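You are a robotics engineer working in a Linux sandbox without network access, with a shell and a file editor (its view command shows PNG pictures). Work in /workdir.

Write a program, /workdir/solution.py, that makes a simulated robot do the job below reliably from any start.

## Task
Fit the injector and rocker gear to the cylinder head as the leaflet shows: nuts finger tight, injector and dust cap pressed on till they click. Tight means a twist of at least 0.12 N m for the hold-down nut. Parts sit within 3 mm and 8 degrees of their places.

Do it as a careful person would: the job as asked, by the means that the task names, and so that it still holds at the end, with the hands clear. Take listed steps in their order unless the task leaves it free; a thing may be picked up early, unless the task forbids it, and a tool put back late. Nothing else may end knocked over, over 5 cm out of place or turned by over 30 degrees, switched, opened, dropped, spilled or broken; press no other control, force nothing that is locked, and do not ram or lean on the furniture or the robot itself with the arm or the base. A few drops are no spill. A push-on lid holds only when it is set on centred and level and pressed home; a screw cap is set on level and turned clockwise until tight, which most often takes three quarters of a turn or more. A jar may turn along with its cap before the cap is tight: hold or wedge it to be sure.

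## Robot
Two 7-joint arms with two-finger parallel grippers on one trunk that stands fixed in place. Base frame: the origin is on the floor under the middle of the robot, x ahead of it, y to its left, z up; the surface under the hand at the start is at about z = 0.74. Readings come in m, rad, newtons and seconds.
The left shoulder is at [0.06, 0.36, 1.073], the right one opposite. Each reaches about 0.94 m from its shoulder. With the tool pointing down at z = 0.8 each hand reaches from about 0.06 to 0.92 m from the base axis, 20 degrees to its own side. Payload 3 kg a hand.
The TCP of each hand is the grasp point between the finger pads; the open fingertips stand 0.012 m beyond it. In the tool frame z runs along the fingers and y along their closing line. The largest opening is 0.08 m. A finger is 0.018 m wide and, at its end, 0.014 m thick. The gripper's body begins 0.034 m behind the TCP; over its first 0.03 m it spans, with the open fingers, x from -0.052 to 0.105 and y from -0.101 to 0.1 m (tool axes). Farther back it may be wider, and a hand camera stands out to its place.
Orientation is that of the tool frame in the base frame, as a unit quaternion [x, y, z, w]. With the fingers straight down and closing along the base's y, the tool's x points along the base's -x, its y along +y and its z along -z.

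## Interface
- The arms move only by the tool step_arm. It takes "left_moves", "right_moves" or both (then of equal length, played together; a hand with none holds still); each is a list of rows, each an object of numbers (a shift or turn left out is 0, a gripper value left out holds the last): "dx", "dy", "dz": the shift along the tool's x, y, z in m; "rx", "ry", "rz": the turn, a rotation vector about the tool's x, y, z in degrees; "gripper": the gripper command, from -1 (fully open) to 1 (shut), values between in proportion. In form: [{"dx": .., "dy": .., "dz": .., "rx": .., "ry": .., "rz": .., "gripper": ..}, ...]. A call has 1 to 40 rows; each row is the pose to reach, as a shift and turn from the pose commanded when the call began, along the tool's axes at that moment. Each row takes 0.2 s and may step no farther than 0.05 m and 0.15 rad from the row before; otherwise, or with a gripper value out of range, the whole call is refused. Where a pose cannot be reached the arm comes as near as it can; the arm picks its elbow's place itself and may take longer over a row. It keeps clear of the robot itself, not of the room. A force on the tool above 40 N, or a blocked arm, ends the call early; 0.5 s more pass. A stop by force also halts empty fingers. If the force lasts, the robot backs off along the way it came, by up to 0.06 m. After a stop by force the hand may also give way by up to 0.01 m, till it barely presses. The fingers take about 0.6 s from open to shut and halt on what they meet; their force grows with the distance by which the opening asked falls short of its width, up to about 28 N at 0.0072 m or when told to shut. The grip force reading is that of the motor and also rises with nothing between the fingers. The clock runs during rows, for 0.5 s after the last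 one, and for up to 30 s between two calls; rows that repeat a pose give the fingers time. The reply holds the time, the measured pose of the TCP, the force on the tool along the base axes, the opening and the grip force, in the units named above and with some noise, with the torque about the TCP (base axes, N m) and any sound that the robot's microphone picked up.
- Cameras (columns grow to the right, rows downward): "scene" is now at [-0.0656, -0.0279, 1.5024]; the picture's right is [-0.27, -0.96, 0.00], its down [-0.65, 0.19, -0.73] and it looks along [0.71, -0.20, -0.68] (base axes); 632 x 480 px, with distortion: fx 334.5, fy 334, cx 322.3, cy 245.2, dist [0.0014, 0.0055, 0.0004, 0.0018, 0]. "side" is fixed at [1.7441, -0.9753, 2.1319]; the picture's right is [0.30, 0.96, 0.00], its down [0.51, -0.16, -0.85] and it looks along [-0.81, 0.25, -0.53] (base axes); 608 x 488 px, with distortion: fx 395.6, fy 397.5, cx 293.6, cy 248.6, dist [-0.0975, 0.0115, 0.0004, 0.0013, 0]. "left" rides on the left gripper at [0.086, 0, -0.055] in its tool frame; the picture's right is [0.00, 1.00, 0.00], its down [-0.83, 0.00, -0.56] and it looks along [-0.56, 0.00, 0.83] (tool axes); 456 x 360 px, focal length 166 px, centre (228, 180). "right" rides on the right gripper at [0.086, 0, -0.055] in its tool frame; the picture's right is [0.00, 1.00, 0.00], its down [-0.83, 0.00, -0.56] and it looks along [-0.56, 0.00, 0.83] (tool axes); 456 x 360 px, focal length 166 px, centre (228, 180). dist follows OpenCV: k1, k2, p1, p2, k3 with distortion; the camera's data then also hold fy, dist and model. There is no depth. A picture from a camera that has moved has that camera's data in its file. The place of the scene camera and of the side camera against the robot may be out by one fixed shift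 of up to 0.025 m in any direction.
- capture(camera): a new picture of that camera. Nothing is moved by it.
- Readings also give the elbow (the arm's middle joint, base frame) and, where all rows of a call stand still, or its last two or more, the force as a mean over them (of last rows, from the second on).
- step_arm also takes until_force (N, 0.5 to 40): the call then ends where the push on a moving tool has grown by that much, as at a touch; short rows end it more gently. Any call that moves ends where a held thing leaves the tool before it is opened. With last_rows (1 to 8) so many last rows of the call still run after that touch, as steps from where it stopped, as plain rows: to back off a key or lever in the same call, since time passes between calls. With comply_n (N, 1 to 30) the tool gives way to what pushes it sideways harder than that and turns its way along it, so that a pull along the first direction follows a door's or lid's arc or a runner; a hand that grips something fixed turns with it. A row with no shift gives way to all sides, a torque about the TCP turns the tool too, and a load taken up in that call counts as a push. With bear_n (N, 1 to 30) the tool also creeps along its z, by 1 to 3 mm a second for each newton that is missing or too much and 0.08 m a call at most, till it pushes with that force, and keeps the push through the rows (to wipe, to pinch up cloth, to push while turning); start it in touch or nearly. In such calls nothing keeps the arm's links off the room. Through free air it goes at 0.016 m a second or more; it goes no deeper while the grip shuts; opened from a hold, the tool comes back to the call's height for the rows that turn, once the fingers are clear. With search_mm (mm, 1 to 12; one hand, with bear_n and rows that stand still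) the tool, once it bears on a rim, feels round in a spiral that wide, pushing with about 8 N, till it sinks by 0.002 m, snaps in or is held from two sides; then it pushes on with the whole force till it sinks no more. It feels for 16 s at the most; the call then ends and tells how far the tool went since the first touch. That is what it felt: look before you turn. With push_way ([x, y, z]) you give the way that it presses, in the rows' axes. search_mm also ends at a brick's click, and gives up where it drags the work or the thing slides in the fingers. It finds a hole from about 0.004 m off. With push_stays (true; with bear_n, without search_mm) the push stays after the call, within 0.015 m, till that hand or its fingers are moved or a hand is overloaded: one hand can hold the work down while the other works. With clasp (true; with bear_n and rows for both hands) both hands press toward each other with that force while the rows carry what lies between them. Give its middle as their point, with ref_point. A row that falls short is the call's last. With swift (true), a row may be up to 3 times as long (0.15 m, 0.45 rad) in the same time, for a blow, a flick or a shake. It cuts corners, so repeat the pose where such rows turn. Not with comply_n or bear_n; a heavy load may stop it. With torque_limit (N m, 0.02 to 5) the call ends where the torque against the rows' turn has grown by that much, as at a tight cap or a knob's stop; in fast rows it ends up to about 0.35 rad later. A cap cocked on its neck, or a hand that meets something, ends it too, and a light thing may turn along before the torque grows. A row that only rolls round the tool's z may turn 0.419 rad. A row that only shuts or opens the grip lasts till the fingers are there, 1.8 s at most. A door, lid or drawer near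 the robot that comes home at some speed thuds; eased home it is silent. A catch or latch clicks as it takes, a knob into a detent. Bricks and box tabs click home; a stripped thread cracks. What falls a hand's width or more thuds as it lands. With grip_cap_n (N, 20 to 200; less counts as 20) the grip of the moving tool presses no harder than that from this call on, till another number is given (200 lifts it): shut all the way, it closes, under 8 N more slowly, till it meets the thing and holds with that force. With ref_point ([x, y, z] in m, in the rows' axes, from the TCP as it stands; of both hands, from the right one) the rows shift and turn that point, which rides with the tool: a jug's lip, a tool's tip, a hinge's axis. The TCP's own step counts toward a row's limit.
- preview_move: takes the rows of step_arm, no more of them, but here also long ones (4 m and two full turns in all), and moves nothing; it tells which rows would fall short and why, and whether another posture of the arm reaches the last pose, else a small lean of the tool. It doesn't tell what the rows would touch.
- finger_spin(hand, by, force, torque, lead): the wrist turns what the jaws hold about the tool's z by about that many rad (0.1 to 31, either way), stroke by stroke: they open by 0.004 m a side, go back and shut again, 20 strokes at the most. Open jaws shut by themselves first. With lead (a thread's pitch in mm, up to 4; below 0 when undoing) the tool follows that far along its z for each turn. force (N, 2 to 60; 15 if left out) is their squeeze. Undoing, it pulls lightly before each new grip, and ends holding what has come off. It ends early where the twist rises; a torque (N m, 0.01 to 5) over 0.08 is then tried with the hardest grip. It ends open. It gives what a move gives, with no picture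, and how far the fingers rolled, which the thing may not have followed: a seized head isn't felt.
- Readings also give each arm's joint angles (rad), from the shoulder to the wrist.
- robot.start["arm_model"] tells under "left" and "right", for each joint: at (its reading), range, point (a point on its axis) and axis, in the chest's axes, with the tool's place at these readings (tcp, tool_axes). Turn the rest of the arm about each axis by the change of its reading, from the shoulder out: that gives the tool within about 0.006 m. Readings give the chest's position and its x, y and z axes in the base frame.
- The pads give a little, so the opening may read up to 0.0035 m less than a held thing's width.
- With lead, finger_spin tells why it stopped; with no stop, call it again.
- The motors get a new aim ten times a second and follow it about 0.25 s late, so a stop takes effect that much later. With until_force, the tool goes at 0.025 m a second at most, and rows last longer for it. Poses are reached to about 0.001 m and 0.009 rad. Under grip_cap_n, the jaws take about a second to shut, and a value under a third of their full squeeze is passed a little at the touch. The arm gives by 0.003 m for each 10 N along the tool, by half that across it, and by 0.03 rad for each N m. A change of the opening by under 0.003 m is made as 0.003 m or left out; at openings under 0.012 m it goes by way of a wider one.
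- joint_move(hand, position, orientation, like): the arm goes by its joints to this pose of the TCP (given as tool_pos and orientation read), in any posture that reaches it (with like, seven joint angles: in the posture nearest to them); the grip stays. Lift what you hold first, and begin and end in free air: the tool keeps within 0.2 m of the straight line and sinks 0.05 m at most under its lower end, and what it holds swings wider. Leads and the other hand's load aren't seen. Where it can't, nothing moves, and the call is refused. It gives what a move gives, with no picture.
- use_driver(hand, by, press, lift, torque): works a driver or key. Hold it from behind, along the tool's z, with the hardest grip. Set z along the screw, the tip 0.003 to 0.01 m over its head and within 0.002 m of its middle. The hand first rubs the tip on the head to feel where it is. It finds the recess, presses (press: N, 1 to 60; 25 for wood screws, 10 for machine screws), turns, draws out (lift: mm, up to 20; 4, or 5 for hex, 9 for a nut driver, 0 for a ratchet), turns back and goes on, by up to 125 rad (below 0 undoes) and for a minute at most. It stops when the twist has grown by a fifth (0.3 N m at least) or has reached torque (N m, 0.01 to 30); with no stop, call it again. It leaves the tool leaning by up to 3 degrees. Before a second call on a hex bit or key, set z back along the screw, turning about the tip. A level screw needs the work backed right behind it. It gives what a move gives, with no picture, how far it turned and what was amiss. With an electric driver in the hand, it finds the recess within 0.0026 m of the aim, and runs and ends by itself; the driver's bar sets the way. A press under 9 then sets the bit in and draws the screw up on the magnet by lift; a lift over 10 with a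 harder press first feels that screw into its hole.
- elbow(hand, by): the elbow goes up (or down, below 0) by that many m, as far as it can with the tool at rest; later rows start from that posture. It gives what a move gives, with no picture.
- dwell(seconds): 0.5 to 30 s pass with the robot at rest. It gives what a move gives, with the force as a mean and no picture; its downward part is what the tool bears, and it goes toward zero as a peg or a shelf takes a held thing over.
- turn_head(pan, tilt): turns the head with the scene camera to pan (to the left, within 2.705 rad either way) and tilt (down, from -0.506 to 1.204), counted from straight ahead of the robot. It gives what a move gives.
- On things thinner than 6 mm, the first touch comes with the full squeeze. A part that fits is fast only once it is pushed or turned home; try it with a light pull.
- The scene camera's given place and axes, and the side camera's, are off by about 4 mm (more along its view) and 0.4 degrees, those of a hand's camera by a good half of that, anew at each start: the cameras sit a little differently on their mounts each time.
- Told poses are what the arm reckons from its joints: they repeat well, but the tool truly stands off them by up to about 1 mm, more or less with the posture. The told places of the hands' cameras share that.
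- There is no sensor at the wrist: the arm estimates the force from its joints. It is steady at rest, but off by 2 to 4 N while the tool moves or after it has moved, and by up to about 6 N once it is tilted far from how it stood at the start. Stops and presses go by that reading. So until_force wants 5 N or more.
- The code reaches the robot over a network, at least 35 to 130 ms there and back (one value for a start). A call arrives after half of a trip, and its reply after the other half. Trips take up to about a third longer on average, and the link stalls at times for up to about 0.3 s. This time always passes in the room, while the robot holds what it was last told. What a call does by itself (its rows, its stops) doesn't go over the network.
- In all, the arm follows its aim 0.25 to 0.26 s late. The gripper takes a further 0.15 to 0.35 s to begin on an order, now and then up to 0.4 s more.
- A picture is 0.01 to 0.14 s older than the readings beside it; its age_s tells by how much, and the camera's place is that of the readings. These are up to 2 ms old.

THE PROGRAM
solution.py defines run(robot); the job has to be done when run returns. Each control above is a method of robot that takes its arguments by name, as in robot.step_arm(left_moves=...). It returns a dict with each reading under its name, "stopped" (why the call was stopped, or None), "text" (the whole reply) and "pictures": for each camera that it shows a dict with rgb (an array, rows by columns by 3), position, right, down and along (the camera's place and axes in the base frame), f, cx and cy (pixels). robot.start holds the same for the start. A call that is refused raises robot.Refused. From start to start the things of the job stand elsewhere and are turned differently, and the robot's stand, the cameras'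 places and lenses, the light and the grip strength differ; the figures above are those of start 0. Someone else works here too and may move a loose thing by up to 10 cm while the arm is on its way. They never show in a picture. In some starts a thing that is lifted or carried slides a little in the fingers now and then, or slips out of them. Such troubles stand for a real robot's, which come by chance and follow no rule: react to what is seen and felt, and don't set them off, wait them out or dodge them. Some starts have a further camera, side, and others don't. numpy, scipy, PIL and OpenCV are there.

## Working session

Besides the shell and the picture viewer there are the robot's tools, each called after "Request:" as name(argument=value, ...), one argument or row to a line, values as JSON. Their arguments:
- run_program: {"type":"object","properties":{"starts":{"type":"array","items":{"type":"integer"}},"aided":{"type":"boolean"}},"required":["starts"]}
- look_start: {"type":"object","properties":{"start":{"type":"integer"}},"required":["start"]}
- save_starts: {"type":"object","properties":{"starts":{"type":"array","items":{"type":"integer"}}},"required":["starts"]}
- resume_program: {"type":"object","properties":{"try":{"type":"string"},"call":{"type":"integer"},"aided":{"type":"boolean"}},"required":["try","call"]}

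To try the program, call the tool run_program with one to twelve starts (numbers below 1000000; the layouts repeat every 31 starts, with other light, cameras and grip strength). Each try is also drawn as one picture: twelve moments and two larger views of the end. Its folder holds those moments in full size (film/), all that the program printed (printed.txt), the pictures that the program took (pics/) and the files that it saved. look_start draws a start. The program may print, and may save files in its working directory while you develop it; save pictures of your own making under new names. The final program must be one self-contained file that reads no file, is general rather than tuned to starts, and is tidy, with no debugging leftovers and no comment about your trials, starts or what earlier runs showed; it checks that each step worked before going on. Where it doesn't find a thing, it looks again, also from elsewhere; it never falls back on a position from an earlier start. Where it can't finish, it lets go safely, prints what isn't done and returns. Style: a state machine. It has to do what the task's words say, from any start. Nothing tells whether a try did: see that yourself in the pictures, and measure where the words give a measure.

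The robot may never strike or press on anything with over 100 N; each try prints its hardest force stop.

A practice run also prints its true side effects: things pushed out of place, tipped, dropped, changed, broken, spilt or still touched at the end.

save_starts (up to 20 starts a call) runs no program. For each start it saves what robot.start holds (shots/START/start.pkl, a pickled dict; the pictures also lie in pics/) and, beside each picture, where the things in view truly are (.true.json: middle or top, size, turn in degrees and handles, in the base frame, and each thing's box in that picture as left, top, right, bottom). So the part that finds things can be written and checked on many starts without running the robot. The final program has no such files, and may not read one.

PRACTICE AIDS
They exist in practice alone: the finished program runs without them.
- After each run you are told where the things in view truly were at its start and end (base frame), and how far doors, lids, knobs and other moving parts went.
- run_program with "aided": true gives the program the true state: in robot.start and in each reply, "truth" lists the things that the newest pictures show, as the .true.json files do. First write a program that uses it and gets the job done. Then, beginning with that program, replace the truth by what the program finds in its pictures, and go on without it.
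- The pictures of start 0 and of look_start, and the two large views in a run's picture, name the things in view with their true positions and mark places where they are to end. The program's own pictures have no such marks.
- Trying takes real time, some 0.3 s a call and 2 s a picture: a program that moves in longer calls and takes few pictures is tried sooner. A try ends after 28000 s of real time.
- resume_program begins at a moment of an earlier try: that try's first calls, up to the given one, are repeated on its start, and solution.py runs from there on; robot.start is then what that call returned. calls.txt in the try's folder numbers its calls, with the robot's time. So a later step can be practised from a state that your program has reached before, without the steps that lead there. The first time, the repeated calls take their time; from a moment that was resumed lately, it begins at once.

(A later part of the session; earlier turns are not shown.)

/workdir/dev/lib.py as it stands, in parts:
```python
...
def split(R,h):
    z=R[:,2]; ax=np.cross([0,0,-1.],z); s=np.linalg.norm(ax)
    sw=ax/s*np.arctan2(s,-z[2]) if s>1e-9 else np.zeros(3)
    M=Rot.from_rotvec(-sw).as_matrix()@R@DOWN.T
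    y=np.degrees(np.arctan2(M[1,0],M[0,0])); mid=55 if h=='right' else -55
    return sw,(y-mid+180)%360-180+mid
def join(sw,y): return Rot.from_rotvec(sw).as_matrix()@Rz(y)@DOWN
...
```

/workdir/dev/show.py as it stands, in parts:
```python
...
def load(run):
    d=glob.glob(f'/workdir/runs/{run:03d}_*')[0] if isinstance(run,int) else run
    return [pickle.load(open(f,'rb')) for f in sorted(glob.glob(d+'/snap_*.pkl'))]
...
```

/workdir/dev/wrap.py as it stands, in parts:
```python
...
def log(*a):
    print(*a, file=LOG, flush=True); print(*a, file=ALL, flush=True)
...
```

Request:
run_program(
  starts=[161,169,181,182,155,159,162,163,164,166],
  aided=true,
)

```text
start 161: the program ran to its end; ended at 1618 s after 714 calls; force stops 0; side effects: none; picture: runs/024_start161/film.png
truly, at the start (base frame, m): injector clamp middle [0.597, 0.088, 0.754], turned 3.0 degrees; valve bridge middle [0.883, -0.474, 0.747], turned -19.0 degrees; long rocker arm middle [0.684, -0.366, 0.762], turned -2.0 degrees; valve bridge middle [0.598, -0.541, 0.747], turned 88.0 degrees; short rocker arm middle [0.483, -0.273, 0.755], turned -67.0 degrees; rocker pedestal middle [0.507, -0.377, 0.761], turned 131.0 degrees; new injector middle [0.69, 0.195, 0.831], turned -90.0 degrees; dust cap middle [0.842, -0.076, 0.748], turned 164.0 degrees; hold-down nut middle [0.501, 0.173, 0.747], turned -73.0 degrees; hold-down nut middle [0.647, 0.047, 0.754], turned 28.0 degrees; head kit board middle [0.64, 0.14, 0.788], turned -90.0 degrees; head kit board middle [0.733, -0.366, 0.749], turned -91.0 degrees
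truly, at the end (base frame, m): injector clamp middle [0.609, -0.11, 0.888], turned -90.0 degrees; valve bridge middle [0.653, -0.144, 0.9], turned -90.0 degrees; long rocker arm middle [0.69, -0.077, 0.915], turned -90.0 degrees; valve bridge middle [0.627, -0.076, 0.9], turned 90.0 degrees; short rocker arm middle [0.702, -0.144, 0.915], turned -90.0 degrees; rocker pedestal middle [0.716, -0.11, 0.883], turned 90.0 degrees; new injector middle [0.64, -0.11, 0.859], turned -120.0 degrees; dust cap middle [0.817, -0.091, 0.748], turned 168.0 degrees; hold-down nut middle [0.574, -0.11, 0.9], turned -110.0 degrees; hold-down nut middle [0.716, -0.144, 0.93], turned -47.0 degrees; hold-down nut middle [0.716, -0.076, 0.93], turned 10.0 degrees; head kit board middle [0.733, -0.366, 0.749], turned -91.0 degrees; head kit board middle [0.64, 0.14, 0.788], turned -90.0 degrees
Setback: the bridge does not lie as it did.
Setback: no dust cap can be gripped where it lies.
Setback: no dust cap can be gripped where it lies.
Setback: no dust cap can be gripped where it lies.
Setback: no dust cap can be gripped where it lies.
Not done: dust cap

start 169: the program ran to its end; ended at 1753 s after 829 calls; force stops 1, the hardest at 40 N; side effects: none; picture: runs/024_start169/film.png
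truly, at the start (base frame, m): injector clamp middle [0.397, -0.146, 0.746], turned 144.0 degrees; valve bridge middle [0.421, -0.541, 0.747], turned 177.0 degrees; long rocker arm middle [0.84, -0.434, 0.754], turned 55.0 degrees; valve bridge middle [0.886, -0.574, 0.747], turned -11.0 degrees; short rocker arm middle [0.478, -0.335, 0.755], turned 166.0 degrees; rocker pedestal middle [0.551, -0.715, 0.767], turned 41.0 degrees; new injector middle [0.697, -0.004, 0.831], turned -89.0 degrees; dust cap middle [0.686, -0.173, 0.749], turned 2.0 degrees; hold-down nut middle [0.516, -0.105, 0.747], turned -112.0 degrees; hold-down nut middle [0.485, -0.436, 0.747], turned 89.0 degrees; head kit board middle [0.648, -0.06, 0.788], turned -89.0 degrees; head kit board middle [0.645, -0.575, 0.749], turned -90.0 degrees
truly, at the end (base frame, m): injector clamp middle [0.61, -0.31, 0.888], turned -90.0 degrees; valve bridge middle [0.628, -0.276, 0.9], turned 90.0 degrees; long rocker arm middle [0.689, -0.275, 0.915], turned -90.0 degrees; valve bridge middle [0.652, -0.344, 0.9], turned 90.0 degrees; short rocker arm middle [0.701, -0.344, 0.915], turned -90.0 degrees; rocker pedestal middle [0.716, -0.31, 0.883], turned 90.0 degrees; new injector middle [0.64, -0.31, 0.859], turned -120.0 degrees; dust cap middle [0.64, -0.31, 0.934], turned -33.0 degrees; hold-down nut middle [0.716, -0.344, 0.93], turned -105.0 degrees; hold-down nut middle [0.574, -0.31, 0.9], turned -170.0 degrees; hold-down nut middle [0.716, -0.276, 0.93], turned 134.0 degrees
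Setback: the pedestal does not sit right.
Setback: the long rocker does not lie as it did.
Setback: the right arm did not get there (stopped in row 4 (right hand): the held thing left the tool; the commanded pose is now the measured one).

start 181: the program ran to its end; ended at 728 s after 329 calls; force stops 0; side effects: none; picture: runs/024_start181/film.png
truly, at the start (base frame, m): injector clamp middle [0.759, 0.161, 0.746], turned 146.0 degrees; valve bridge middle [0.927, -0.211, 0.747], turned 83.0 degrees; long rocker arm middle [0.629, -0.303, 0.762], turned -36.0 degrees; valve bridge middle [0.548, -0.528, 0.747], turned 159.0 degrees; short rocker arm middle [0.411, -0.121, 0.755], turned -7.0 degrees; rocker pedestal middle [0.515, -0.421, 0.761], turned -64.0 degrees; new injector middle [0.647, 0.239, 0.831], turned -102.0 degrees; dust cap middle [0.784, 0.028, 0.748], turned -141.0 degrees; hold-down nut middle [0.694, 0.267, 0.754], turned 29.0 degrees; hold-down nut middle [0.494, -0.134, 0.747], turned -115.0 degrees; hold-down nut middle [0.564, 0.308, 0.751], turned -48.0 degrees; head kit board middle [0.645, -0.325, 0.749], turned -90.0 degrees; head kit board middle [0.586, 0.195, 0.788], turned -102.0 degrees
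truly, at the end (base frame, m): injector clamp middle [0.609, -0.06, 0.888], turned -90.0 degrees; valve bridge middle [0.927, -0.211, 0.747], turned 83.0 degrees; long rocker arm middle [0.629, -0.303, 0.762], turned -36.0 degrees; valve bridge middle [0.627, -0.026, 0.9], turned 90.0 degrees; short rocker arm middle [0.411, -0.121, 0.755], turned -7.0 degrees; rocker pedestal middle [0.515, -0.421, 0.761], turned -64.0 degrees; new injector middle [0.64, -0.06, 0.859], turned -120.0 degrees; hold-down nut middle [0.574, -0.06, 0.9], turned 74.0 degrees; hold-down nut middle [0.494, -0.134, 0.747], turned -115.0 degrees; hold-down nut middle [0.564, 0.309, 0.751], turned -49.0 degrees
Setback: the right arm has no place to look from.
Setback: the right arm has no place to look from.
Setback: the right arm has no place to look from.
Setback: the right arm has no place to look from.
Setback: the right arm has no place to look from.
Setback: the right arm has no place to look from.
Setback: the right arm has no place to look from.
Setback: the right arm has no place to look from.
Setback: the right arm has no place to look from.
Setback: the right arm has no place to look from.
Setback: the right arm has no place to look from.
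Setback: the right arm has no place to look from.
Setback: the right arm has no place to look from.
Not done: right bridge, pedestal, long rocker, short rocker, left rocker nut, right rocker nut, dust cap

start 182: the program ran to its end; ended at 2243 s after 1095 calls; force stops 0; side effects: none; picture: runs/024_start182/film.png
truly, at the start (base frame, m): injector clamp middle [0.678, 0.226, 0.754], turned -147.0 degrees; valve bridge middle [0.551, -0.025, 0.747], turned -51.0 degrees; long rocker arm middle [0.435, -0.145, 0.754], turned -12.0 degrees; valve bridge middle [0.885, -0.184, 0.747], turned 114.0 degrees; short rocker arm middle [0.749, -0.323, 0.763], turned -118.0 degrees; rocker pedestal middle [0.626, -0.337, 0.769], turned 75.0 degrees; new injector middle [0.706, 0.367, 0.831], turned -76.0 degrees; dust cap middle [0.819, 0.405, 0.748], turned 82.0 degrees; hold-down nut middle [0.667, 0.321, 0.754], turned 92.0 degrees; hold-down nut middle [0.565, 0.053, 0.747], turned 13.0 degrees; hold-down nut middle [0.748, 0.211, 0.751], turned -35.0 degrees; head kit board middle [0.671, 0.302, 0.788], turned -76.0 degrees; head kit board middle [0.695, -0.225, 0.749], turned -90.0 degrees
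truly, at the end (base frame, m): injector clamp middle [0.659, 0.04, 0.888], turned -90.0 degrees; valve bridge middle [0.702, 0.006, 0.9], turned -90.0 degrees; long rocker arm middle [0.74, 0.075, 0.915], turned -90.0 degrees; valve bridge middle [0.677, 0.074, 0.9], turned 90.0 degrees; short rocker arm middle [0.751, 0.006, 0.915], turned -90.0 degrees; rocker pedestal middle [0.766, 0.041, 0.883], turned 89.0 degrees; new injector middle [0.69, 0.04, 0.859], turned -105.0 degrees; dust cap middle [0.69, 0.04, 0.934], turned 33.0 degrees; hold-down nut middle [0.624, 0.04, 0.9], turned -167.0 degrees; hold-down nut middle [0.766, 0.074, 0.93], turned -109.0 degrees; hold-down nut middle [0.766, 0.006, 0.93], turned -47.0 degrees
Setback: the right arm did not get there (stopped in row 5 (right hand): the held thing left the tool; the commanded pose is now the measured one).
Setback: the fingers have too little room at the bridge.
Setback: no bridge can be gripped where it lies.
Setback: the right arm did not get there (stopped in row 3 (right hand): the held thing left the tool; the commanded pose is now the measured one).
Setback: the left arm did not get there (stopped in row 3 (left hand): the held thing left the tool; the commanded pose is now the measured one).
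Setback: the left arm did not get there (stopped in row 8 (left hand): the held thing left the tool; the commanded pose is now the measured one).

start 155: the program ran to its end; ended at 1376 s after 616 calls; force stops 0; side effects: none; picture: runs/024_start155/film.png
truly, at the start (base frame, m): injector clamp middle [0.418, -0.025, 0.746], turned -102.0 degrees; valve bridge middle [0.897, -0.543, 0.747], turned 156.0 degrees; long rocker arm middle [0.658, -0.367, 0.76], turned 105.0 degrees; valve bridge middle [0.63, -0.525, 0.755], turned 73.0 degrees; short rocker arm middle [0.644, -0.455, 0.763], turned -88.0 degrees; rocker pedestal middle [0.382, -0.535, 0.761], turned 85.0 degrees; new injector middle [0.694, 0.081, 0.831], turned -90.0 degrees; dust cap middle [0.587, 0.07, 0.755], turned -174.0 degrees; hold-down nut middle [0.688, 0.199, 0.747], turned -164.0 degrees; hold-down nut middle [0.582, -0.07, 0.754], turned -115.0 degrees; hold-down nut middle [0.547, 0.192, 0.747], turned -171.0 degrees; head kit board middle [0.611, -0.466, 0.749], turned -88.0 degrees; head kit board middle [0.643, 0.027, 0.788], turned -90.0 degrees
truly, at the end (base frame, m): injector clamp middle [0.609, -0.21, 0.888], turned -90.0 degrees; valve bridge middle [0.653, -0.244, 0.9], turned 90.0 degrees; long rocker arm middle [0.69, -0.176, 0.915], turned -90.0 degrees; valve bridge middle [0.627, -0.176, 0.9], turned 90.0 degrees; short rocker arm middle [0.702, -0.243, 0.915], turned -90.0 degrees; rocker pedestal middle [0.716, -0.21, 0.883], turned 91.0 degrees; new injector middle [0.64, -0.21, 0.859], turned -105.0 degrees; dust cap middle [0.64, -0.21, 0.934], turned -177.0 degrees; hold-down nut middle [0.716, -0.244, 0.93], turned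 130.0 degrees; hold-down nut middle [0.716, -0.176, 0.93], turned 9.0 degrees; hold-down nut middle [0.574, -0.21, 0.9], turned 132.0 degrees

start 159: the program ran to its end; ended at 1511 s after 682 calls; force stops 0; side effects: none; picture: runs/024_start159/film.png
truly, at the start (base frame, m): injector clamp middle [0.715, 0.078, 0.754], turned -145.0 degrees; valve bridge middle [0.541, -0.479, 0.747], turned -176.0 degrees; long rocker arm middle [0.738, -0.292, 0.762], turned -125.0 degrees; valve bridge middle [0.732, -0.405, 0.755], turned -47.0 degrees; short rocker arm middle [0.505, -0.322, 0.755], turned 33.0 degrees; rocker pedestal middle [0.624, -0.621, 0.761], turned 164.0 degrees; new injector middle [0.706, 0.187, 0.831], turned -76.0 degrees; dust cap middle [0.637, 0.104, 0.755], turned 105.0 degrees; hold-down nut middle [0.618, 0.22, 0.751], turned 1.0 degrees; hold-down nut middle [0.845, 0.182, 0.747], turned 104.0 degrees; hold-down nut middle [0.552, -0.082, 0.747], turned -54.0 degrees; head kit board middle [0.671, 0.122, 0.788], turned -76.0 degrees; leaflet middle [0.975, 0.18, 0.873], turned -90.0 degrees
truly, at the end (base frame, m): injector clamp middle [0.659, -0.16, 0.888], turned -91.0 degrees; valve bridge middle [0.678, -0.126, 0.9], turned 89.0 degrees; long rocker arm middle [0.739, -0.126, 0.915], turned -89.0 degrees; valve bridge middle [0.702, -0.194, 0.9], turned -89.0 degrees; short rocker arm middle [0.752, -0.194, 0.915], turned -90.0 degrees; rocker pedestal middle [0.766, -0.16, 0.883], turned -89.0 degrees; new injector middle [0.69, -0.16, 0.859], turned -75.0 degrees; dust cap middle [0.637, 0.104, 0.756], turned 105.0 degrees; hold-down nut middle [0.624, -0.16, 0.9], turned -169.0 degrees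; hold-down nut middle [0.766, -0.194, 0.93], turned -47.0 degrees; hold-down nut middle [0.766, -0.126, 0.93], turned -167.0 degrees; head kit board middle [0.695, -0.425, 0.749], turned -90.0 degrees; head kit board middle [0.671, 0.122, 0.788], turned -76.0 degrees; leaflet middle [0.975, 0.18, 0.873], turned -90.0 degrees
Setback: the fingers have too little room at the nut.
Setback: the right arm did not get there (it fell short).
Setback: the right arm did not get there (it fell short).
Setback: the right arm did not get there (it fell short).
Setback: the right arm did not get there (it fell short).
Setback: the right arm did not get there (it fell short).
Setback: the right arm did not get there (it fell short).
Setback: the right arm did not get there (it fell short).
Setback: the right arm did not get there (it fell short).
Setback: the right arm did not get there (it fell short).
Setback: the right arm did not get there (it fell short).
Setback: the right arm did not get there (it fell short).
Setback: the right arm did not get there (it fell short).
Setback: the right arm did not get there (it fell short).
Setback: the right arm did not get there (it fell short).
Setback: the right arm did not get there (it fell short).
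Setback: the right arm did not get there (it fell short).
Not done: right rocker nut, dust cap

start 162: the program ran to its end; ended at 1191 s after 551 calls; force stops 0; side effects: none; picture: runs/024_start162/film.png
truly, at the start (base frame, m): injector clamp middle [0.594, 0.046, 0.754], turned -56.0 degrees; valve bridge middle [0.636, -0.288, 0.755], turned 172.0 degrees; long rocker arm middle [0.429, -0.352, 0.754], turned -173.0 degrees; valve bridge middle [0.892, -0.404, 0.747], turned 154.0 degrees; short rocker arm middle [0.46, -0.122, 0.755], turned -49.0 degrees; rocker pedestal middle [0.816, -0.169, 0.761], turned 61.0 degrees; new injector middle [0.7, 0.179, 0.831], turned -94.0 degrees; dust cap middle [0.705, 0.274, 0.748], turned 132.0 degrees; hold-down nut middle [0.432, 0.231, 0.747], turned 16.0 degrees; hold-down nut middle [0.491, -0.016, 0.747], turned 13.0 degrees; hold-down nut middle [0.729, 0.123, 0.754], turned 34.0 degrees; head kit board middle [0.646, 0.127, 0.788], turned -94.0 degrees
truly, at the end (base frame, m): injector clamp middle [0.61, -0.11, 0.888], turned -90.0 degrees; valve bridge middle [0.628, -0.076, 0.9], turned -90.0 degrees; long rocker arm middle [0.69, -0.077, 0.915], turned -87.0 degrees; valve bridge middle [0.652, -0.144, 0.9], turned 90.0 degrees; short rocker arm middle [0.702, -0.144, 0.915], turned -90.0 degrees; rocker pedestal middle [0.717, -0.109, 0.883], turned 90.0 degrees; new injector middle [0.64, -0.11, 0.859], turned -121.0 degrees; dust cap middle [0.705, 0.274, 0.748], turned 132.0 degrees; hold-down nut middle [0.574, -0.11, 0.9], turned 76.0 degrees; hold-down nut middle [0.716, -0.076, 0.93], turned 76.0 degrees; head kit board middle [0.646, 0.127, 0.788],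 turned -94.0 degrees; head kit board middle [0.645, -0.375, 0.749], turned -90.0 degrees; leaflet middle [0.904, 0.254, 0.873], turned -101.0 degrees
Setback: the right arm did not get there (it fell short).
Setback: the right arm did not get there (it fell short).
Setback: the right arm did not get there (it fell short).
Setback: the right arm did not get there (it fell short).
Setback: the right arm did not get there (it fell short).
Setback: the right arm did not get there (it fell short).
Setback: the right arm did not get there (it fell short).
Setback: the right arm did not get there (it fell short).
Setback: the right arm did not get there (it fell short).
Setback: the right arm did not get there (it fell short).
Setback: the right arm did not get there (it fell short).
Setback: the right arm did not get there (it fell short).
Setback: the right arm did not get there (it fell short).
Setback: the right arm did not get there (it fell short).
Setback: the right arm did not get there (it fell short).
Setback: the right arm did not get there (it fell short).
Not done: left rocker nut, right rocker nut, dust cap

start 163: the program ran to its end; ended at 1147 s after 494 calls; force stops 0; side effects: none; picture: runs/024_start163/film.png
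truly, at the start (base frame, m): injector clamp middle [0.524, 0.3, 0.751], turned 72.0 degrees; valve bridge middle [0.663, -0.181, 0.755], turned -16.0 degrees; long rocker arm middle [0.48, 0.067, 0.754], turned -156.0 degrees; valve bridge middle [0.788, -0.228, 0.747], turned 35.0 degrees; short rocker arm middle [0.497, -0.278, 0.763], turned 92.0 degrees; rocker pedestal middle [0.49, -0.134, 0.768], turned 153.0 degrees; new injector middle [0.69, 0.345, 0.831], turned -90.0 degrees; dust cap middle [0.591, 0.451, 0.748], turned 35.0 degrees; hold-down nut middle [0.668, 0.435, 0.747], turned -1.0 degrees; hold-down nut middle [0.499, 0.407, 0.747], turned 139.0 degrees; hold-down nut middle [0.408, 0.108, 0.747], turned -43.0 degrees; head kit board middle [0.578, -0.261, 0.749], turned -105.0 degrees; head kit board middle [0.64, 0.29, 0.788], turned -90.0 degrees
truly, at the end (base frame, m): injector clamp middle [0.609, 0.04, 0.888], turned -89.0 degrees; valve bridge middle [0.628, 0.075, 0.9], turned 90.0 degrees; long rocker arm middle [0.69, 0.074, 0.915], turned -90.0 degrees; valve bridge middle [0.652, 0.006, 0.9], turned -90.0 degrees; short rocker arm middle [0.701, 0.006, 0.915], turned -88.0 degrees; rocker pedestal middle [0.716, 0.04, 0.883], turned 90.0 degrees; new injector middle [0.64, 0.04, 0.859], turned -120.0 degrees; dust cap middle [0.64, 0.04, 0.934], turned 2.0 degrees; hold-down nut middle [0.716, 0.074, 0.93], turned -46.0 degrees; hold-down nut middle [0.716, 0.006, 0.93], turned 70.0 degrees; hold-down nut middle [0.574, 0.04, 0.9], turned -46.0 degrees

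start 164: the program ran to its end; ended at 1393 s after 578 calls; force stops 0; side effects: none; picture: runs/024_start164/film.png
truly, at the start (base frame, m): injector clamp middle [0.677, 0.092, 0.754], turned 58.0 degrees; valve bridge middle [0.47, -0.22, 0.747], turned -151.0 degrees; long rocker arm middle [0.648, -0.54, 0.754], turned 87.0 degrees; valve bridge middle [0.81, -0.215, 0.747], turned 145.0 degrees; short rocker arm middle [0.728, -0.414, 0.763], turned 6.0 degrees; rocker pedestal middle [0.479, -0.373, 0.761], turned -77.0 degrees; new injector middle [0.69, 0.195, 0.831], turned -90.0 degrees; dust cap middle [0.71, 0.296, 0.748], turned -137.0 degrees; hold-down nut middle [0.773, 0.145, 0.747], turned -126.0 degrees; hold-down nut middle [0.711, 0.25, 0.75], turned -9.0 degrees; hold-down nut middle [0.387, 0.0, 0.747], turned 92.0 degrees; head kit board middle [0.64, 0.14, 0.788], turned -90.0 degrees; head kit board middle [0.645, -0.375, 0.749], turned -90.0 degrees; leaflet middle [0.925, 0.136, 0.873], turned -92.0 degrees
truly, at the end (base frame, m): injector clamp middle [0.609, -0.11, 0.888], turned -90.0 degrees; valve bridge middle [0.628, -0.076, 0.9], turned -90.0 degrees; long rocker arm middle [0.689, -0.076, 0.915], turned -87.0 degrees; valve bridge middle [0.652, -0.144, 0.9], turned -90.0 degrees; short rocker arm middle [0.701, -0.144, 0.915], turned -89.0 degrees; rocker pedestal middle [0.716, -0.109, 0.883], turned -90.0 degrees; new injector middle [0.64, -0.11, 0.859], turned -120.0 degrees; dust cap middle [0.64, -0.11, 0.934], turned -164.0 degrees; hold-down nut middle [0.716, -0.076, 0.93], turned 134.0 degrees; hold-down nut middle [0.716, -0.144, 0.93], turned -51.0 degrees; hold-down nut middle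 [0.574, -0.11, 0.9], turned 69.0 degrees
Setback: the right bridge does not sit right.

start 166: the program ran to its end; ended at 1271 s after 675 calls; force stops 0; side effects: none; picture: runs/024_start166/film.png
truly, at the start (base frame, m): injector clamp middle [0.769, 0.405, 0.746], turned -19.0 degrees; valve bridge middle [0.607, -0.318, 0.755], turned -59.0 degrees; long rocker arm middle [0.834, -0.147, 0.759], turned 66.0 degrees; valve bridge middle [0.457, -0.129, 0.747], turned 45.0 degrees; short rocker arm middle [0.723, -0.4, 0.755], turned 89.0 degrees; rocker pedestal middle [0.507, -0.229, 0.761], turned -90.0 degrees; new injector middle [0.666, 0.356, 0.831], turned -89.0 degrees; dust cap middle [0.433, 0.295, 0.748], turned -131.0 degrees; hold-down nut middle [0.789, 0.228, 0.747], turned 29.0 degrees; hold-down nut middle [0.46, 0.096, 0.747], turned 16.0 degrees; hold-down nut middle [0.654, 0.207, 0.754], turned -114.0 degrees; head kit board middle [0.618, 0.299, 0.788], turned -89.0 degrees; head kit board middle [0.697, -0.229, 0.749], turned -98.0 degrees
truly, at the end (base frame, m): injector clamp middle [0.609, 0.04, 0.888], turned -90.0 degrees; valve bridge middle [0.627, 0.074, 0.9], turned -91.0 degrees; long rocker arm middle [0.834, -0.147, 0.759], turned 66.0 degrees; valve bridge middle [0.652, 0.006, 0.9], turned -90.0 degrees; short rocker arm middle [0.723, -0.4, 0.755], turned 89.0 degrees; rocker pedestal middle [0.684, -0.121, 0.768], turned -67.0 degrees; new injector middle [0.64, 0.04, 0.859], turned -120.0 degrees; dust cap middle [0.433, 0.295, 0.748], turned -131.0 degrees; hold-down nut middle [0.789, 0.228, 0.747], turned 29.0 degrees; hold-down nut middle [0.574, 0.04, 0.9], turned 13.0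 degrees; hold-down nut middle [0.654, 0.207, 0.754], turned -114.0 degrees
Setback: the right arm did not get there (stopped in row 7 (right hand): the held thing left the tool; the commanded pose is now the measured one).
Setback: no pedestal can be gripped where it lies.
Setback: the pedestal does not lie as it did.
Setback: the pedestal does not lie as it did.
Setback: the pedestal does not lie as it did.
Setback: the pedestal does not lie as it did.
Setback: no pedestal was found.
Not done: pedestal, long rocker, short rocker, left rocker nut, right rocker nut, dust cap
```

```bash
cd /workdir; for s in 159 162; do n=$(grep -n -m1 "fell short" runs/024_start$s/all.txt | cut -d: -f1); sed -n "$((n-12)),$((n+6))p" runs/024_start$s/all.txt | cut -c1-260; echo; done
```

```text
  #626 t=1312 finger r n=0 {'by': 12, 'torque': 0.2} pos=[ 766.3 -194.1  947.5] F=[0.1, -0.1, 0.3] w=24.8 g=0.0  fingers rolled: 12.008 | strokes: 5
    #627 t=1316.0 r n=20 last=[-0.6, -0.3, 1.8, -0.7, -0.9, -147.0, 0] pos=[ 765.7 -194.6  946.4] F=[-0.3, 1.6, 0.8] w=24.8 q=[0.138, 0.677, 0.122, 1.405, -0.087, 1.065, -0.773]
    #628 t=1316.8 r n=1 last=[-0.0, -0.2, 0.4, 0.1, -0.0, 0.2, 0] pos=[ 765.8 -194.8  945.4] F=[0.3, 2.2, -0.4] w=24.8 q=[0.138, 0.679, 0.122, 1.407, -0.086, 1.063, -0.77]
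  #629 t=1358 finger r n=0 {'by': 12, 'torque': 0.2} pos=[ 766.1 -194.3  943.2] F=[-0.1, 2.2, 0.2] w=27.6 g=0.1  fingers rolled: 12.008 | strokes: 5
    #630 t=1362.1 r n=20 last=[-0.4, -0.1, 0.3, 0.2, -0.5, -141.5, 0] pos=[ 766.4 -194.9  942.3] F=[-0.8, 2.8, -0.4] w=27.6 q=[0.105, 0.686, 0.166, 1.405, -0.124, 1.059, -0.63]
    #631 t=1362.8 r n=1 last=[0.0, -0.0, 0.0, 0.0, 0.0, -7.1, 0] pos=[ 766.3 -194.6  942.8] F=[-1.8, 1.4, 0.7] w=27.6 q=[0.091, 0.688, 0.187, 1.405, -0.14, 1.061, -0.742]
  #632 t=1405 finger r n=0 {'by': 12, 'torque': 0.2} pos=[ 766.3 -194.2  939.3] F=[-2.5, 1.5, 1.2] w=24.8 g=0.0  fingers rolled: 12.008 | strokes: 5
    #633 t=1409.6 r n=20 last=[-0.6, -0.3, -0.8, -0.0, 0.0, -147.8, 0] pos=[ 765.8 -194.6  940.4] F=[-0.6, 0.8, 0.4] w=24.8 q=[0.075, 0.691, 0.206, 1.41, -0.152, 1.056, -0.735]
  #634 t=1473 finger r n=0 {'by': 12, 'torque': 0.2} pos=[ 765.1 -195.3  941.4] F=[-0.9, -0.1, -0.2] w=27.8 g=0.1  fingers rolled: 6.807 | strokes: 9
    #635 t=1473.6 r n=20 last=[0.9, 0.2, 1.2, 0.1, 0.1, 142.4, 0] pos=[ 765.1 -195.3  941.4] F=[-0.9, 0.0, -0.1] w=27.8 q=[1.028, 1.33, -1.475, 1.332, 1.312, 1.538, 2.093]
    #636 elbow right sw=78
    #637 t=1475.2 r n=20 last=[0.9, 0.2, 1.2, 0.1, 0.1, 142.4, 0] pos=[ 765.1 -195.3  941.4] F=[-0.7, 0.0, 0.0] w=27.8 q=[1.028, 1.33, -1.475, 1.332, 1.312, 1.538, 2.093]
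  EXC Setback('the right arm did not get there (it fell short)')
== tighten [right rocker nut] #637 t=1475 cpu=148 mb=234 pic 143
    #638 t=1475.9 r n=20 last=[0.9, 0.2, 1.2, 0.1, 0.1, 142.4, 0] pos=[ 765.1 -195.3  941.4] F=[-0.8, 0.0, -0.2] w=27.8 q=[1.028, 1.33, -1.475, 1.332, 1.312, 1.538, 2.093]
    #639 elbow right sw=78
    #640 t=1477.5 r n=20 last=[0.9, 0.2, 1.2, 0.1, 0.1, 142.4, 0] pos=[ 765.1 -195.3  941.4] F=[-0.9, 0.0, -0.2] w=27.8 q=[1.028, 1.33, -1.475, 1.332, 1.312, 1.538, 2.093]
  EXC Setback('the right arm did not get there (it fell short)')
== tighten [right rocker nut] #640 t=1478 cpu=148 mb=234 pic 143

    #495 t=981.3 r n=20 last=[0.1, -0.9, 0.2, -1.0, -0.4, -147.6, 0] pos=[715.3 -75.4 946.3] F=[0.0, 1.0, 0.5] w=24.6 q=[0.244, 0.646, 0.213, 1.47, -0.148, 1.04, -0.564]
    #496 t=982.1 r n=1 last=[0.2, -0.3, 0.3, -0.0, -0.1, 0.2, 0] pos=[715.4 -75.4 945.2] F=[-0.5, 0.7, 0.1] w=24.6 q=[0.244, 0.648, 0.213, 1.471, -0.148, 1.038, -0.56]
    #497 t=982.9 r n=1 last=[0.2, -0.2, -0.4, -0.1, -0.0, 0.0, 0] pos=[715.4 -75.4 945.3] F=[-0.5, 0.7, 0.2] w=24.6 q=[0.244, 0.648, 0.213, 1.471, -0.148, 1.038, -0.56]
  #498 t=1032 finger r n=0 {'by': 12, 'torque': 0.2} pos=[716.3 -76.1 943.1] F=[-0.8, 0.1, 0.0] w=27.6 g=0.1  fingers rolled: 12.008 | strokes: 6
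    #499 t=1034.1 r n=5 last=[-0.2, 0.8, 0.1, 0.4, -0.4, 31.9, 0] pos=[715.7 -75.8 943.1] F=[1.0, -0.5, 0.5] w=27.6 q=[0.229, 0.654, 0.232, 1.468, -0.162, 1.038, -0.546]
  #500 t=1084 finger r n=0 {'by': 12, 'torque': 0.2} pos=[716.3 -76.  939.8] F=[0.0, 0.5, 0.6] w=27.6 g=0.0  fingers rolled: 12.008 | strokes: 6
    #501 t=1085.2 r n=5 last=[-0.1, 0.8, -0.4, 0.6, -0.1, 31.4, 0] pos=[715.5 -75.3 940. ] F=[-0.1, 1.0, 0.5] w=27.6 q=[0.222, 0.658, 0.241, 1.471, -0.166, 1.031, -0.55]
    #502 t=1086.0 r n=1 last=[0.3, -0.2, -0.1, 0.1, 0.1, -0.0, 0] pos=[715.4 -75.6 940.1] F=[-0.3, 1.1, 0.5] w=27.6 q=[0.22, 0.656, 0.241, 1.473, -0.164, 1.03, -0.548]
  #503 t=1152 finger r n=0 {'by': 12, 'torque': 0.2} pos=[715.6 -77.1 940.9] F=[1.2, 0.1, 0.3] w=27.1 g=0.1  fingers rolled: 6.475 | strokes: 9
    #504 t=1152.3 r n=20 last=[0.7, -0.7, 0.6, -0.5, -0.2, 143.6, 0] pos=[715.6 -77.1 940.9] F=[1.1, 0.1, 0.3] w=27.1 q=[1.25, 1.318, -1.477, 1.403, 1.314, 1.517, 2.093]
    #505 elbow right sw=77
    #506 t=1154.0 r n=20 last=[0.7, -0.7, 0.6, -0.5, -0.2, 143.6, 0] pos=[715.6 -77.1 940.9] F=[1.2, 0.0, 0.3] w=27.1 q=[1.25, 1.318, -1.477, 1.403, 1.314, 1.517, 2.093]
  EXC Setback('the right arm did not get there (it fell short)')
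== tighten [left rocker nut] #506 t=1154 cpu=138 mb=236 pic 114
    #507 t=1154.7 r n=20 last=[0.7, -0.7, 0.6, -0.5, -0.2, 143.6, 0] pos=[715.6 -77.1 940.9] F=[1.2, 0.1, 0.3] w=27.1 q=[1.25, 1.318, -1.477, 1.403, 1.314, 1.517, 2.093]
    #508 elbow right sw=77
    #509 t=1156.4 r n=20 last=[0.7, -0.7, 0.6, -0.5, -0.2, 143.6, 0] pos=[715.6 -77.2 940.9] F=[1.3, 0.1, 0.3] w=27.1 q=[1.25, 1.318, -1.477, 1.403, 1.314, 1.517, 2.093]
  EXC Setback('the right arm did not get there (it fell short)')
== tighten [left rocker nut] #509 t=1156 cpu=139 mb=236 pic 114
```

```bash
cd /workdir && grep -E "^==|EXC" runs/024_start181/log.txt | grep -B6 -m1 "no place" | cut -c1-200; grep -E "recognise|follow" runs/024_start181/log.txt | cut -c1-210 | head -40
```

```text
== align [left bridge] #306 t=671 cpu=128 mb=268 pic 77
== insert [left bridge] #320 t=685 cpu=129 mb=268 pic 80 held [-20.4   0.4  17.7][  -0.7 -176.7    0.2]
== release [left bridge] #321 t=686 cpu=129 mb=268 pic 80
== check [left bridge] #323 t=689 cpu=129 mb=268 pic 80
== choose [right bridge] #325 t=690 cpu=129 mb=268 pic 81
== inspect [right bridge] #325 t=690 cpu=148 mb=268 pic 81 plan right cost 22.6 pitch 35 x 20 depth -1.0 open 80 seat False lean 35
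  EXC Setback('the right arm has no place to look from')
  follow d=1.6 injector v[0, 1, 2, 3] sup 0.52 moved [ 0.7 -0.2 -1.2][-0.6  0.3 -0. ] at [646.4 238.2 750.6] lean 1 err [-0.3  0.  -1.4] true tilt 0 yaw -102.0
  recognise pedestal v[20, 21] sup 0.47 moved [ 0.6  0.3 -0.1][ 0. -0. -0.] at [ 515.3 -421.1  740. ] lean 0 err [ 0.3 -0.1  0.4] true tilt 0 yaw -64.0
  recognise nothing at [ 625.1 -304.8  761.4]
  recognise pedestal v[24, 25] sup 0.41 moved [-0.3 -0.2 -0.4][-0.  -0.  -0.2] at [ 515.3 -421.   739.6] lean 0 err [0.3 0.  0.1] true tilt 0 yaw -64.0
  recognise pedestal v[26, 27] sup 0.46 moved [ 0.5  0.2 -0.1][ 0. -0. -0.] at [ 515.1 -421.3  740. ] lean 0 err [ 0.1 -0.3  0.4] true tilt 0 yaw -64.0
  recognise nothing at [ 607.6 -284.8  761.4]
  recognise clamp v[30, 31] sup 0.60 moved [-1.7  1.   0.4][-0.   0.   0.1] at [742.5 136.1 740.4] lean 0 err [0.5 0.8 0. ] true tilt 0 yaw 146.0
  recognise long rocker v[32, 33] sup 0.65 moved [-0.  -0.1  0.1][ 0.1  0.8 -0.1] at [ 644.5 -280.6  748.6] lean 5 err [-0.5 -0.1 -0.6] true tilt 5 yaw -36.0
  recognise short rocker v[34, 35] sup 0.47 moved [ 0.2 -0.3  0. ][ 0.  0. -0.] at [ 412.2 -106.7  740. ] lean 0 err [-0.5 -0.1  0. ] true tilt 0 yaw -7.0
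  recognise bridge v[36, 37] sup 0.53 moved [ 0.8 -1.1  0.1][ 0.  -0.   0.1] at [ 548.1 -528.   740.1] lean 0 err [0.1 0.  0.2] true tilt 0 yaw 159.0
  recognise bridge v[38, 39] sup 0.47 moved [-0.4 -2.  -0.3][ 0.  -0.  -0.1] at [ 927.1 -210.6  739.7] lean 0 err [ 0.1  0.4 -0.2] true tilt 0 yaw 83.0
  recognise bridge v[40, 41] sup 0.27 moved [-1.2  0.1  2.5][-0.6 20.6  1.7] at [828.3  71.6 751.7] lean 125 err [-104.5  282.6    0.6] true tilt 0 yaw 83.0
  recognise bridge v[42, 43] sup 0.35 moved [ 1.5 -0.3 -0.7][ 0.4 -0.  -0.2] at [844.7  93.8 759.1] lean 28 err [-85.7 304.8  18.4] true tilt 0 yaw 83.0
  recognise dust cap v[44, 45] sup 0.59 moved [0.1 0.1 0.2][-0.  -0.  -1.1] at [784.5  28.9 740.2] lean 0 err [ 0.5  0.9 -0.6] true tilt 0 yaw -141.0
  recognise nut v[46, 47] sup 0.42 moved [-0.  -0.   0.1][-0.   0.  -0.1] at [ 494.8 -133.9  740.1] lean 0 err [ 0.8  0.1 -0.6] true tilt 0 yaw -115.0
  recognise nut v[48, 49] sup 0.45 moved [-0.1 -0.1  0. ][-0.   0.   0.4] at [694.2 267.4 747.8] lean 0 err [0.2 0.4 0.1] true tilt 0 yaw 29.0
  recognise nut v[50, 51] sup 0.48 moved [0.3 0.6 0.4][0.5 0.2 3.3] at [564.8 304.8 746.3] lean 37 err [1.1 0.5 0.3] true tilt 38 yaw -48.0
  follow d=1.9 injector v[52, 53] sup 0.55 moved [ 1.2 -0.3 -0.2][-0.8  0.1  0. ] at [647.2 237.8 751.6] lean 1 err [ 0.2 -0.1 -0.4] true tilt 0 yaw -102.0
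  recognise dust cap v[55] sup 0.57 moved [-0.  0.  0.][-0.  0. -0.] at [784.6  28.4 740. ] lean 0 err [ 0.6  0.4 -0.7] true tilt 0 yaw -141.0
  recognise dust cap v[56] sup 0.54 moved [-0.1 -0.2  0. ][-0.   0.  -0.4] at [760.4  51.5 740. ] lean 0 err [ 0.4  0.5 -0.7] true tilt 0 yaw -140.0
  recognise dust cap v[57] sup 0.55 moved [0. 0. 0.][-0.  -0.  -0.5] at [761.   51.6 740. ] lean 0 err [ 1.   0.6 -0.7] true tilt 0 yaw -140.0
  recognise dust cap v[58] sup 0.53 moved [-0.1  0.1  0. ][-0. -0.  0.] at [735.2  73.1 740. ] lean 0 err [ 1.2  1.1 -0.7] true tilt 0 yaw -131.0
  follow d=0.6 clamp v[62, 63] sup 0.56 moved [-0.  -0.   0.5][-0.  0. -0.] at [742.1 136.5 740.5] lean 0 err [0.2 1.1 0.2] true tilt 0 yaw 146.0
  follow d=0.6 nut v[68, 69] sup 0.52 moved [-0.  -0.   0.5][ 0. -0.  0.] at [694.2 267.8 748.3] lean 0 err [0.2 0.8 0.6] true tilt 0 yaw 29.0
  follow d=0.7 bridge v[74, 75] sup 0.62 moved [0.  0.  0.2][ 0. -0. -0.] at [ 548.3 -528.6  740.2] lean 0 err [ 0.3 -0.6  0.3] true tilt 0 yaw 159.0
```

```bash
cd /workdir && sed -n '630,640p' runs/024_start159/calls.txt | cut -c1-300; grep -h "finger" runs/024_start1{55,63,64,61}/log.txt | cut -c1-330 | sed 's/n=0 {.by.: 12, //' | head -30; python3 - <<'E'
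import pickle
s=pickle.load(open('/workdir/shots/0/start.pkl','rb'))
for j in s['arm_model']['right']['joints'] if isinstance(s['arm_model']['right'],dict) and 'joints' in s['arm_model']['right'] else [s['arm_model']['right']]: print(j)
E
```

```text
630 1362.1 s step_arm
631 1362.8 s step_arm
632 1405.1 s finger_spin
633 1409.6 s step_arm
634 1472.8 s finger_spin
635 1473.6 s step_arm
636 1474.4 s elbow
637 1475.2 s step_arm
638 1475.9 s step_arm
639 1476.8 s elbow
640 1477.5 s step_arm
  #245 t=461 finger r 'torque': 0.2} pos=[ 574.3 -210.1  916.6] F=[1.2, 0.2, -0.2] w=24.8 g=0.0  fingers rolled: 12.008 | strokes: 5
  #249 t=517 finger r 'torque': 0.2} pos=[ 574.1 -210.   913.3] F=[0.7, 0.3, 0.0] w=27.5 g=0.2  fingers rolled: 12.008 | strokes: 6
  #251 t=568 finger r 'torque': 0.2} pos=[ 574.2 -210.6  910.5] F=[1.4, -0.8, 0.6] w=27.5 g=0.0  fingers rolled: 12.008 | strokes: 6
  #253 t=593 finger r 'torque': 0.2} pos=[ 574.3 -210.1  909.5] F=[1.2, -0.5, 0.7] w=24.5 g=0.0  fingers rolled: 1.798 | strokes: 4 | stopped: the twist at the wrist rose to the torque asked for
  #497 t=964 finger r 'torque': 0.2} pos=[ 716.1 -176.2  946.4] F=[1.3, -1.2, -0.1] w=24.8 g=0.1  fingers rolled: 12.008 | strokes: 5
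  #501 t=1011 finger r 'torque': 0.2} pos=[ 716.2 -177.   942.9] F=[0.4, 0.4, 1.4] w=27.5 g=0.1  fingers rolled: 12.008 | strokes: 5
  #505 t=1058 finger r 'torque': 0.2} pos=[ 716.2 -176.5  939.5] F=[2.0, 0.5, 1.8] w=24.8 g=0.0  fingers rolled: 12.008 | strokes: 5
  #508 t=1086 finger r 'torque': 0.2} pos=[ 716.1 -176.2  939.1] F=[0.3, 1.3, 1.1] w=27.5 g=0.1  fingers rolled: 1.885 | strokes: 4 | stopped: the twist at the wrist rose to the torque asked for
  #569 t=1206 finger r 'torque': 0.2} pos=[ 716.3 -243.8  946.8] F=[-0.6, -1.8, 0.8] w=24.8 g=0.0  fingers rolled: 12.008 | strokes: 5
  #573 t=1254 finger r 'torque': 0.2} pos=[ 716.3 -244.6  943.3] F=[0.8, 0.6, 0.1] w=26.9 g=0.1  fingers rolled: 12.008 | strokes: 5
  #576 t=1300 finger r 'torque': 0.2} pos=[ 716.1 -244.4  939.8] F=[0.9, 0.8, 0.8] w=27.5 g=0.1  fingers rolled: 12.008 | strokes: 5
  #579 t=1330 finger r 'torque': 0.2} pos=[ 715.9 -244.2  939.3] F=[1.2, 0.9, 1.6] w=24.5 g=0.1  fingers rolled: 1.937 | strokes: 4 | stopped: the twist at the wrist rose to the torque asked for
  #217 t=386 finger l 'torque': 0.2} pos=[573.4  40.  915.7] F=[-1.8, 0.1, 0.2] w=24.8 g=0.0  fingers rolled: 12.008 | strokes: 5
  #220 t=432 finger l 'torque': 0.2} pos=[573.5  39.9 912.6] F=[-1.0, 0.1, -0.2] w=26.8 g=0.2  fingers rolled: 12.008 | strokes: 5
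  #224 t=479 finger l 'torque': 0.2} pos=[573.7  39.9 909.9] F=[-0.5, -1.1, -2.0] w=24.8 g=0.1  fingers rolled: 12.008 | strokes: 5
  #227 t=510 finger l 'torque': 0.2} pos=[573.8  39.8 909.7] F=[-1.4, 0.1, 0.1] w=26.8 g=0.1  fingers rolled: 3.386 | strokes: 4 | stopped: the twist at the wrist rose to the torque asked for
  #406 t=783 finger l 'torque': 0.2} pos=[715.6  74.1 948.1] F=[-1.0, 0.5, -0.3] w=24.8 g=0.0  fingers rolled: 12.008 | strokes: 5
  #411 t=831 finger l 'torque': 0.2} pos=[715.7  73.9 943.8] F=[-2.3, -1.3, -0.1] w=27.6 g=0.2  fingers rolled: 12.008 | strokes: 5
  #414 t=877 finger l 'torque': 0.2} pos=[715.5  73.8 939.9] F=[-1.4, -0.8, -0.4] w=24.8 g=0.0  fingers rolled: 12.008 | strokes: 5
  #417 t=906 finger l 'torque': 0.2} pos=[716.   74.2 940.2] F=[-1.1, -0.8, -1.0] w=27.6 g=0.1  fingers rolled: 2.251 | strokes: 4 | stopped: the twist at the wrist rose to the torque asked for
  #447 t=976 finger l 'torque': 0.2} pos=[715.4   5.8 947.4] F=[-1.8, -0.2, -1.8] w=24.8 g=0.1  fingers rolled: 12.008 | strokes: 5
  #450 t=1023 finger l 'torque': 0.2} pos=[715.4   6.2 943.1] F=[-1.7, -0.4, -1.1] w=27.6 g=0.0  fingers rolled: 12.008 | strokes: 5
  #453 t=1069 finger l 'torque': 0.2} pos=[715.7   5.8 940.6] F=[-1.5, 1.1, -0.8] w=24.8 g=0.1  fingers rolled: 12.008 | strokes: 5
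  #456 t=1100 finger l 'torque': 0.2} pos=[715.5   6.1 939.8] F=[-1.9, -0.6, -1.5] w=27.6 g=0.1  fingers rolled: 2.985 | strokes: 4 | stopped: the twist at the wrist rose to the torque asked for
  #236 t=454 finger r 'torque': 0.2} pos=[ 574.6 -109.7  916.8] F=[-0.5, 0.4, -0.4] w=24.7 g=0.0  fingers rolled: 12.008 | strokes: 6
  #238 t=505 finger r 'torque': 0.2} pos=[ 574.3 -109.9  913.7] F=[-0.4, 0.0, -1.2] w=27.6 g=0.2  fingers rolled: 12.008 | strokes: 6
  #241 t=558 finger r 'torque': 0.2} pos=[ 574.3 -109.9  910.6] F=[0.1, 0.4, -0.4] w=24.7 g=0.1  fingers rolled: 12.008 | strokes: 6
  #244 t=593 finger r 'torque': 0.2} pos=[ 574.3 -110.   910.4] F=[0.4, 0.0, 0.2] w=26.8 g=0.0  fingers rolled: 2.827 | strokes: 6 | stopped: the twist at the wrist rose to the torque asked for
  #460 t=921 finger l 'torque': 0.2} pos=[716.9 -75.  945.8] F=[-0.9, -0.1, 0.1] w=24.7 g=0.0  fingers rolled: 12.008 | strokes: 5
  #462 t=967 finger l 'torque': 0.2} pos=[715.6 -74.6 943.3] F=[-0.5, 0.5, 0.0] w=26.8 g=0.1  fingers rolled: 12.008 | strokes: 5
{'at': [0.04939, -0.43214, 0.08308, 2.4953, 0.03927, 1.07792, 0.10559], 'range': [[-2.86234, 2.86234], [-1.72788, 1.72788], [-2.86234, 2.86234], [0.10472, 3.03687], [-2.86234, 2.86234], [-0.57596, 3.12414], [-3.64774, 2.07694]], 'point': [[0.06, -0.36, 0.0], [0.06, -0.36, 0.0], [-0.0722, -0.3665, 0.2869], [0.002, -0.356, 0.3214], [0.3768, -0.3128, 0.2121], [0.3768, -0.3128, 0.2121], [0.4643, -0.3035, 0.1051]], 'axis': [[0.0, 0.0, 1.0], [-0.0493, 0.9988, 0.0], [-0.4183, -0.0207, 0.9081], [-0.1244, 0.9916, -0.0347], [0.8758, 0.0933, -0.4736], [-0.106, 0.9944, -0.0002], [-0.0004, -0.0003, -1.0]], 'slides': [False, False, False, False, False, False, False], 'tcp': [0.4642, -0.3036, 0.0051], 'tool_axes': [[-1.0, -0.0006, 0.0004], [-0.0006, 1.0,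 -0.0003], [-0.0004, -0.0003, -1.0]]}
```

```bash
cd /workdir && python3 - <<'E'
import glob,re
for d in sorted(glob.glob('runs/02[024]*')+glob.glob('runs/018*')):
    t=open(d+'/log.txt').read()
    g={h:sorted(float(x) for x in re.findall(r'step_a %s n=1  pos.* g=([\d.]+)'%h,t) if float(x)>8) for h in 'lr'}
    out=[]
    for seg in t.split('== tighten')[1:]:
        seg=seg.split('\n==')[0]
        f=re.findall(r"finger (\w).*?'torque': ([\d.]+).*?rolled: ([\d.]+) \| strokes: (\d+)(.*)",seg)
        if f: out.append(f[0][0]+':'+' '.join(f"{float(r):.1f}/{s}{'T' if 'asked' in x else ''}" for h,tq,r,s,x in f if float(r)<12 or tq!='0.2')+f'({len(f)})')
    if out: print(d[5:],{h:v[len(v)//2] for h,v in g.items() if v},' | '.join(out))
E
```

```text
018_start31 {'r': 44.9} r:2.4/4T(4)
018_start34 {'l': 27.0, 'r': 27.2} l:6.1/10T(4) | l:7.7/7T(4) | l:8.6/8T(5)
018_start38 {'l': 22.2, 'r': 22.2} l:2.3/3T(4)
018_start39 {'l': 25.8, 'r': 25.6} l:2.3/4T(4)
018_start40 {'l': 24.7, 'r': 24.6} r:1.8/4T(4)
018_start46 {'l': 36.3, 'r': 36.6} l:3.2/4T(4)
018_start47 {'l': 32.2} l:(2)
020_start32 {'l': 39.3, 'r': 39.0} l:2.4/4T(4) | r:1.8/4T(4)
020_start33 {'l': 35.9, 'r': 35.8} l:3.4/4T(4) | l:0.0/0 0.0/0 7.4/8 3.1/6 4.0/8 7.2/9 1.5/6(7)
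020_start37 {'l': 28.8, 'r': 29.0} l:5.7/7T(7)
020_start41 {'l': 25.9, 'r': 25.6} l:2.3/4T(4)
020_start45 {'r': 34.6} r:4.8/9T(4)
020_start48 {'r': 41.0} r:2.7/3T(4) | r:4.1/7T(4) | r:4.1/7T(4)
020_start53 {'l': 45.2, 'r': 45.7} l:1.2/4T(5)
020_start57 {'l': 42.9, 'r': 43.2} r:3.1/5T(4)
020_start62 {'l': 23.8, 'r': 24.0} r:11.9/9(7)
020_start69 {'l': 38.8, 'r': 39.0} l:3.2/3T(4)
022_start103 {'l': 43.1, 'r': 43.0} l:5.3/7T(4) | l:2.3/4T(4) | r:4.3/8T(4)
022_start107 {'r': 34.0} r:1.9/3T(4)
022_start110 {'l': 38.3, 'r': 38.0} r:2.0/4T(4) | r:2.3/4T(4) | r:2.4/4T(4)
022_start111 {'l': 28.6, 'r': 28.0} r:4.5/6T(5) | r:10.1/5T(4) | r:1.2/4T(5)
022_start115 {'l': 31.2, 'r': 31.0} l:10.0/8T(4) | r:1.8/4T(4) | r:1.9/4T(4)
022_start119 {'l': 23.9, 'r': 24.0} r:2.3/4T(4)
022_start120 {'l': 22.2, 'r': 22.5} l:1.6/3T(4)
022_start94 {'l': 24.2, 'r': 24.1} l:8.5/10 1.3/4T(5) | r:1.8/4T(4) | r:2.6/4T(4)
022_start95 {'l': 34.8, 'r': 34.9} l:2.5/4T(4) | r:1.8/4T(4) | r:2.0/4T(4)
022_start99 {'l': 33.1, 'r': 33.0} l:3.1/3T(4) | l:3.0/4T(4)
024_start155 {'l': 34.5, 'r': 34.0} r:1.8/4T(4) | r:1.9/4T(4) | r:1.9/4T(4)
024_start159 {'l': 45.2, 'r': 45.2} l:5.4/10T(4) | r:1.9/4T(4) | r:6.8/9(4)
024_start161 {'l': 25.1, 'r': 25.1} l:7.7/9T(4) | l:2.2/4T(4) | r:2.6/4T(4)
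024_start162 {'l': 28.8, 'r': 28.9} l:1.2/4T(5) | r:6.5/9(4)
024_start163 {'l': 37.9, 'r': 38.0} l:3.4/4T(4) | l:2.3/4T(4) | l:3.0/4T(4)
024_start164 {'l': 34.4, 'r': 34.1} r:2.8/6T(4) | l:3.0/4T(4) | r:10.8/7 1.4/4T(5)
024_start166 {'l': 38.2, 'r': 38.2} l:2.3/4T(4)
024_start169 {'l': 26.3, 'r': 25.9} r:9.3/9 1.4/5T(5) | r:4.5/4T(4) | r:3.4/4T(4)
024_start181 {'l': 32.1, 'r': 31.6} l:3.4/5T(4)
024_start182 {'l': 28.0, 'r': 27.9} l:3.4/6T(5) | l:2.2/4T(4) | l:11.3/9 2.4/6T(5)
```

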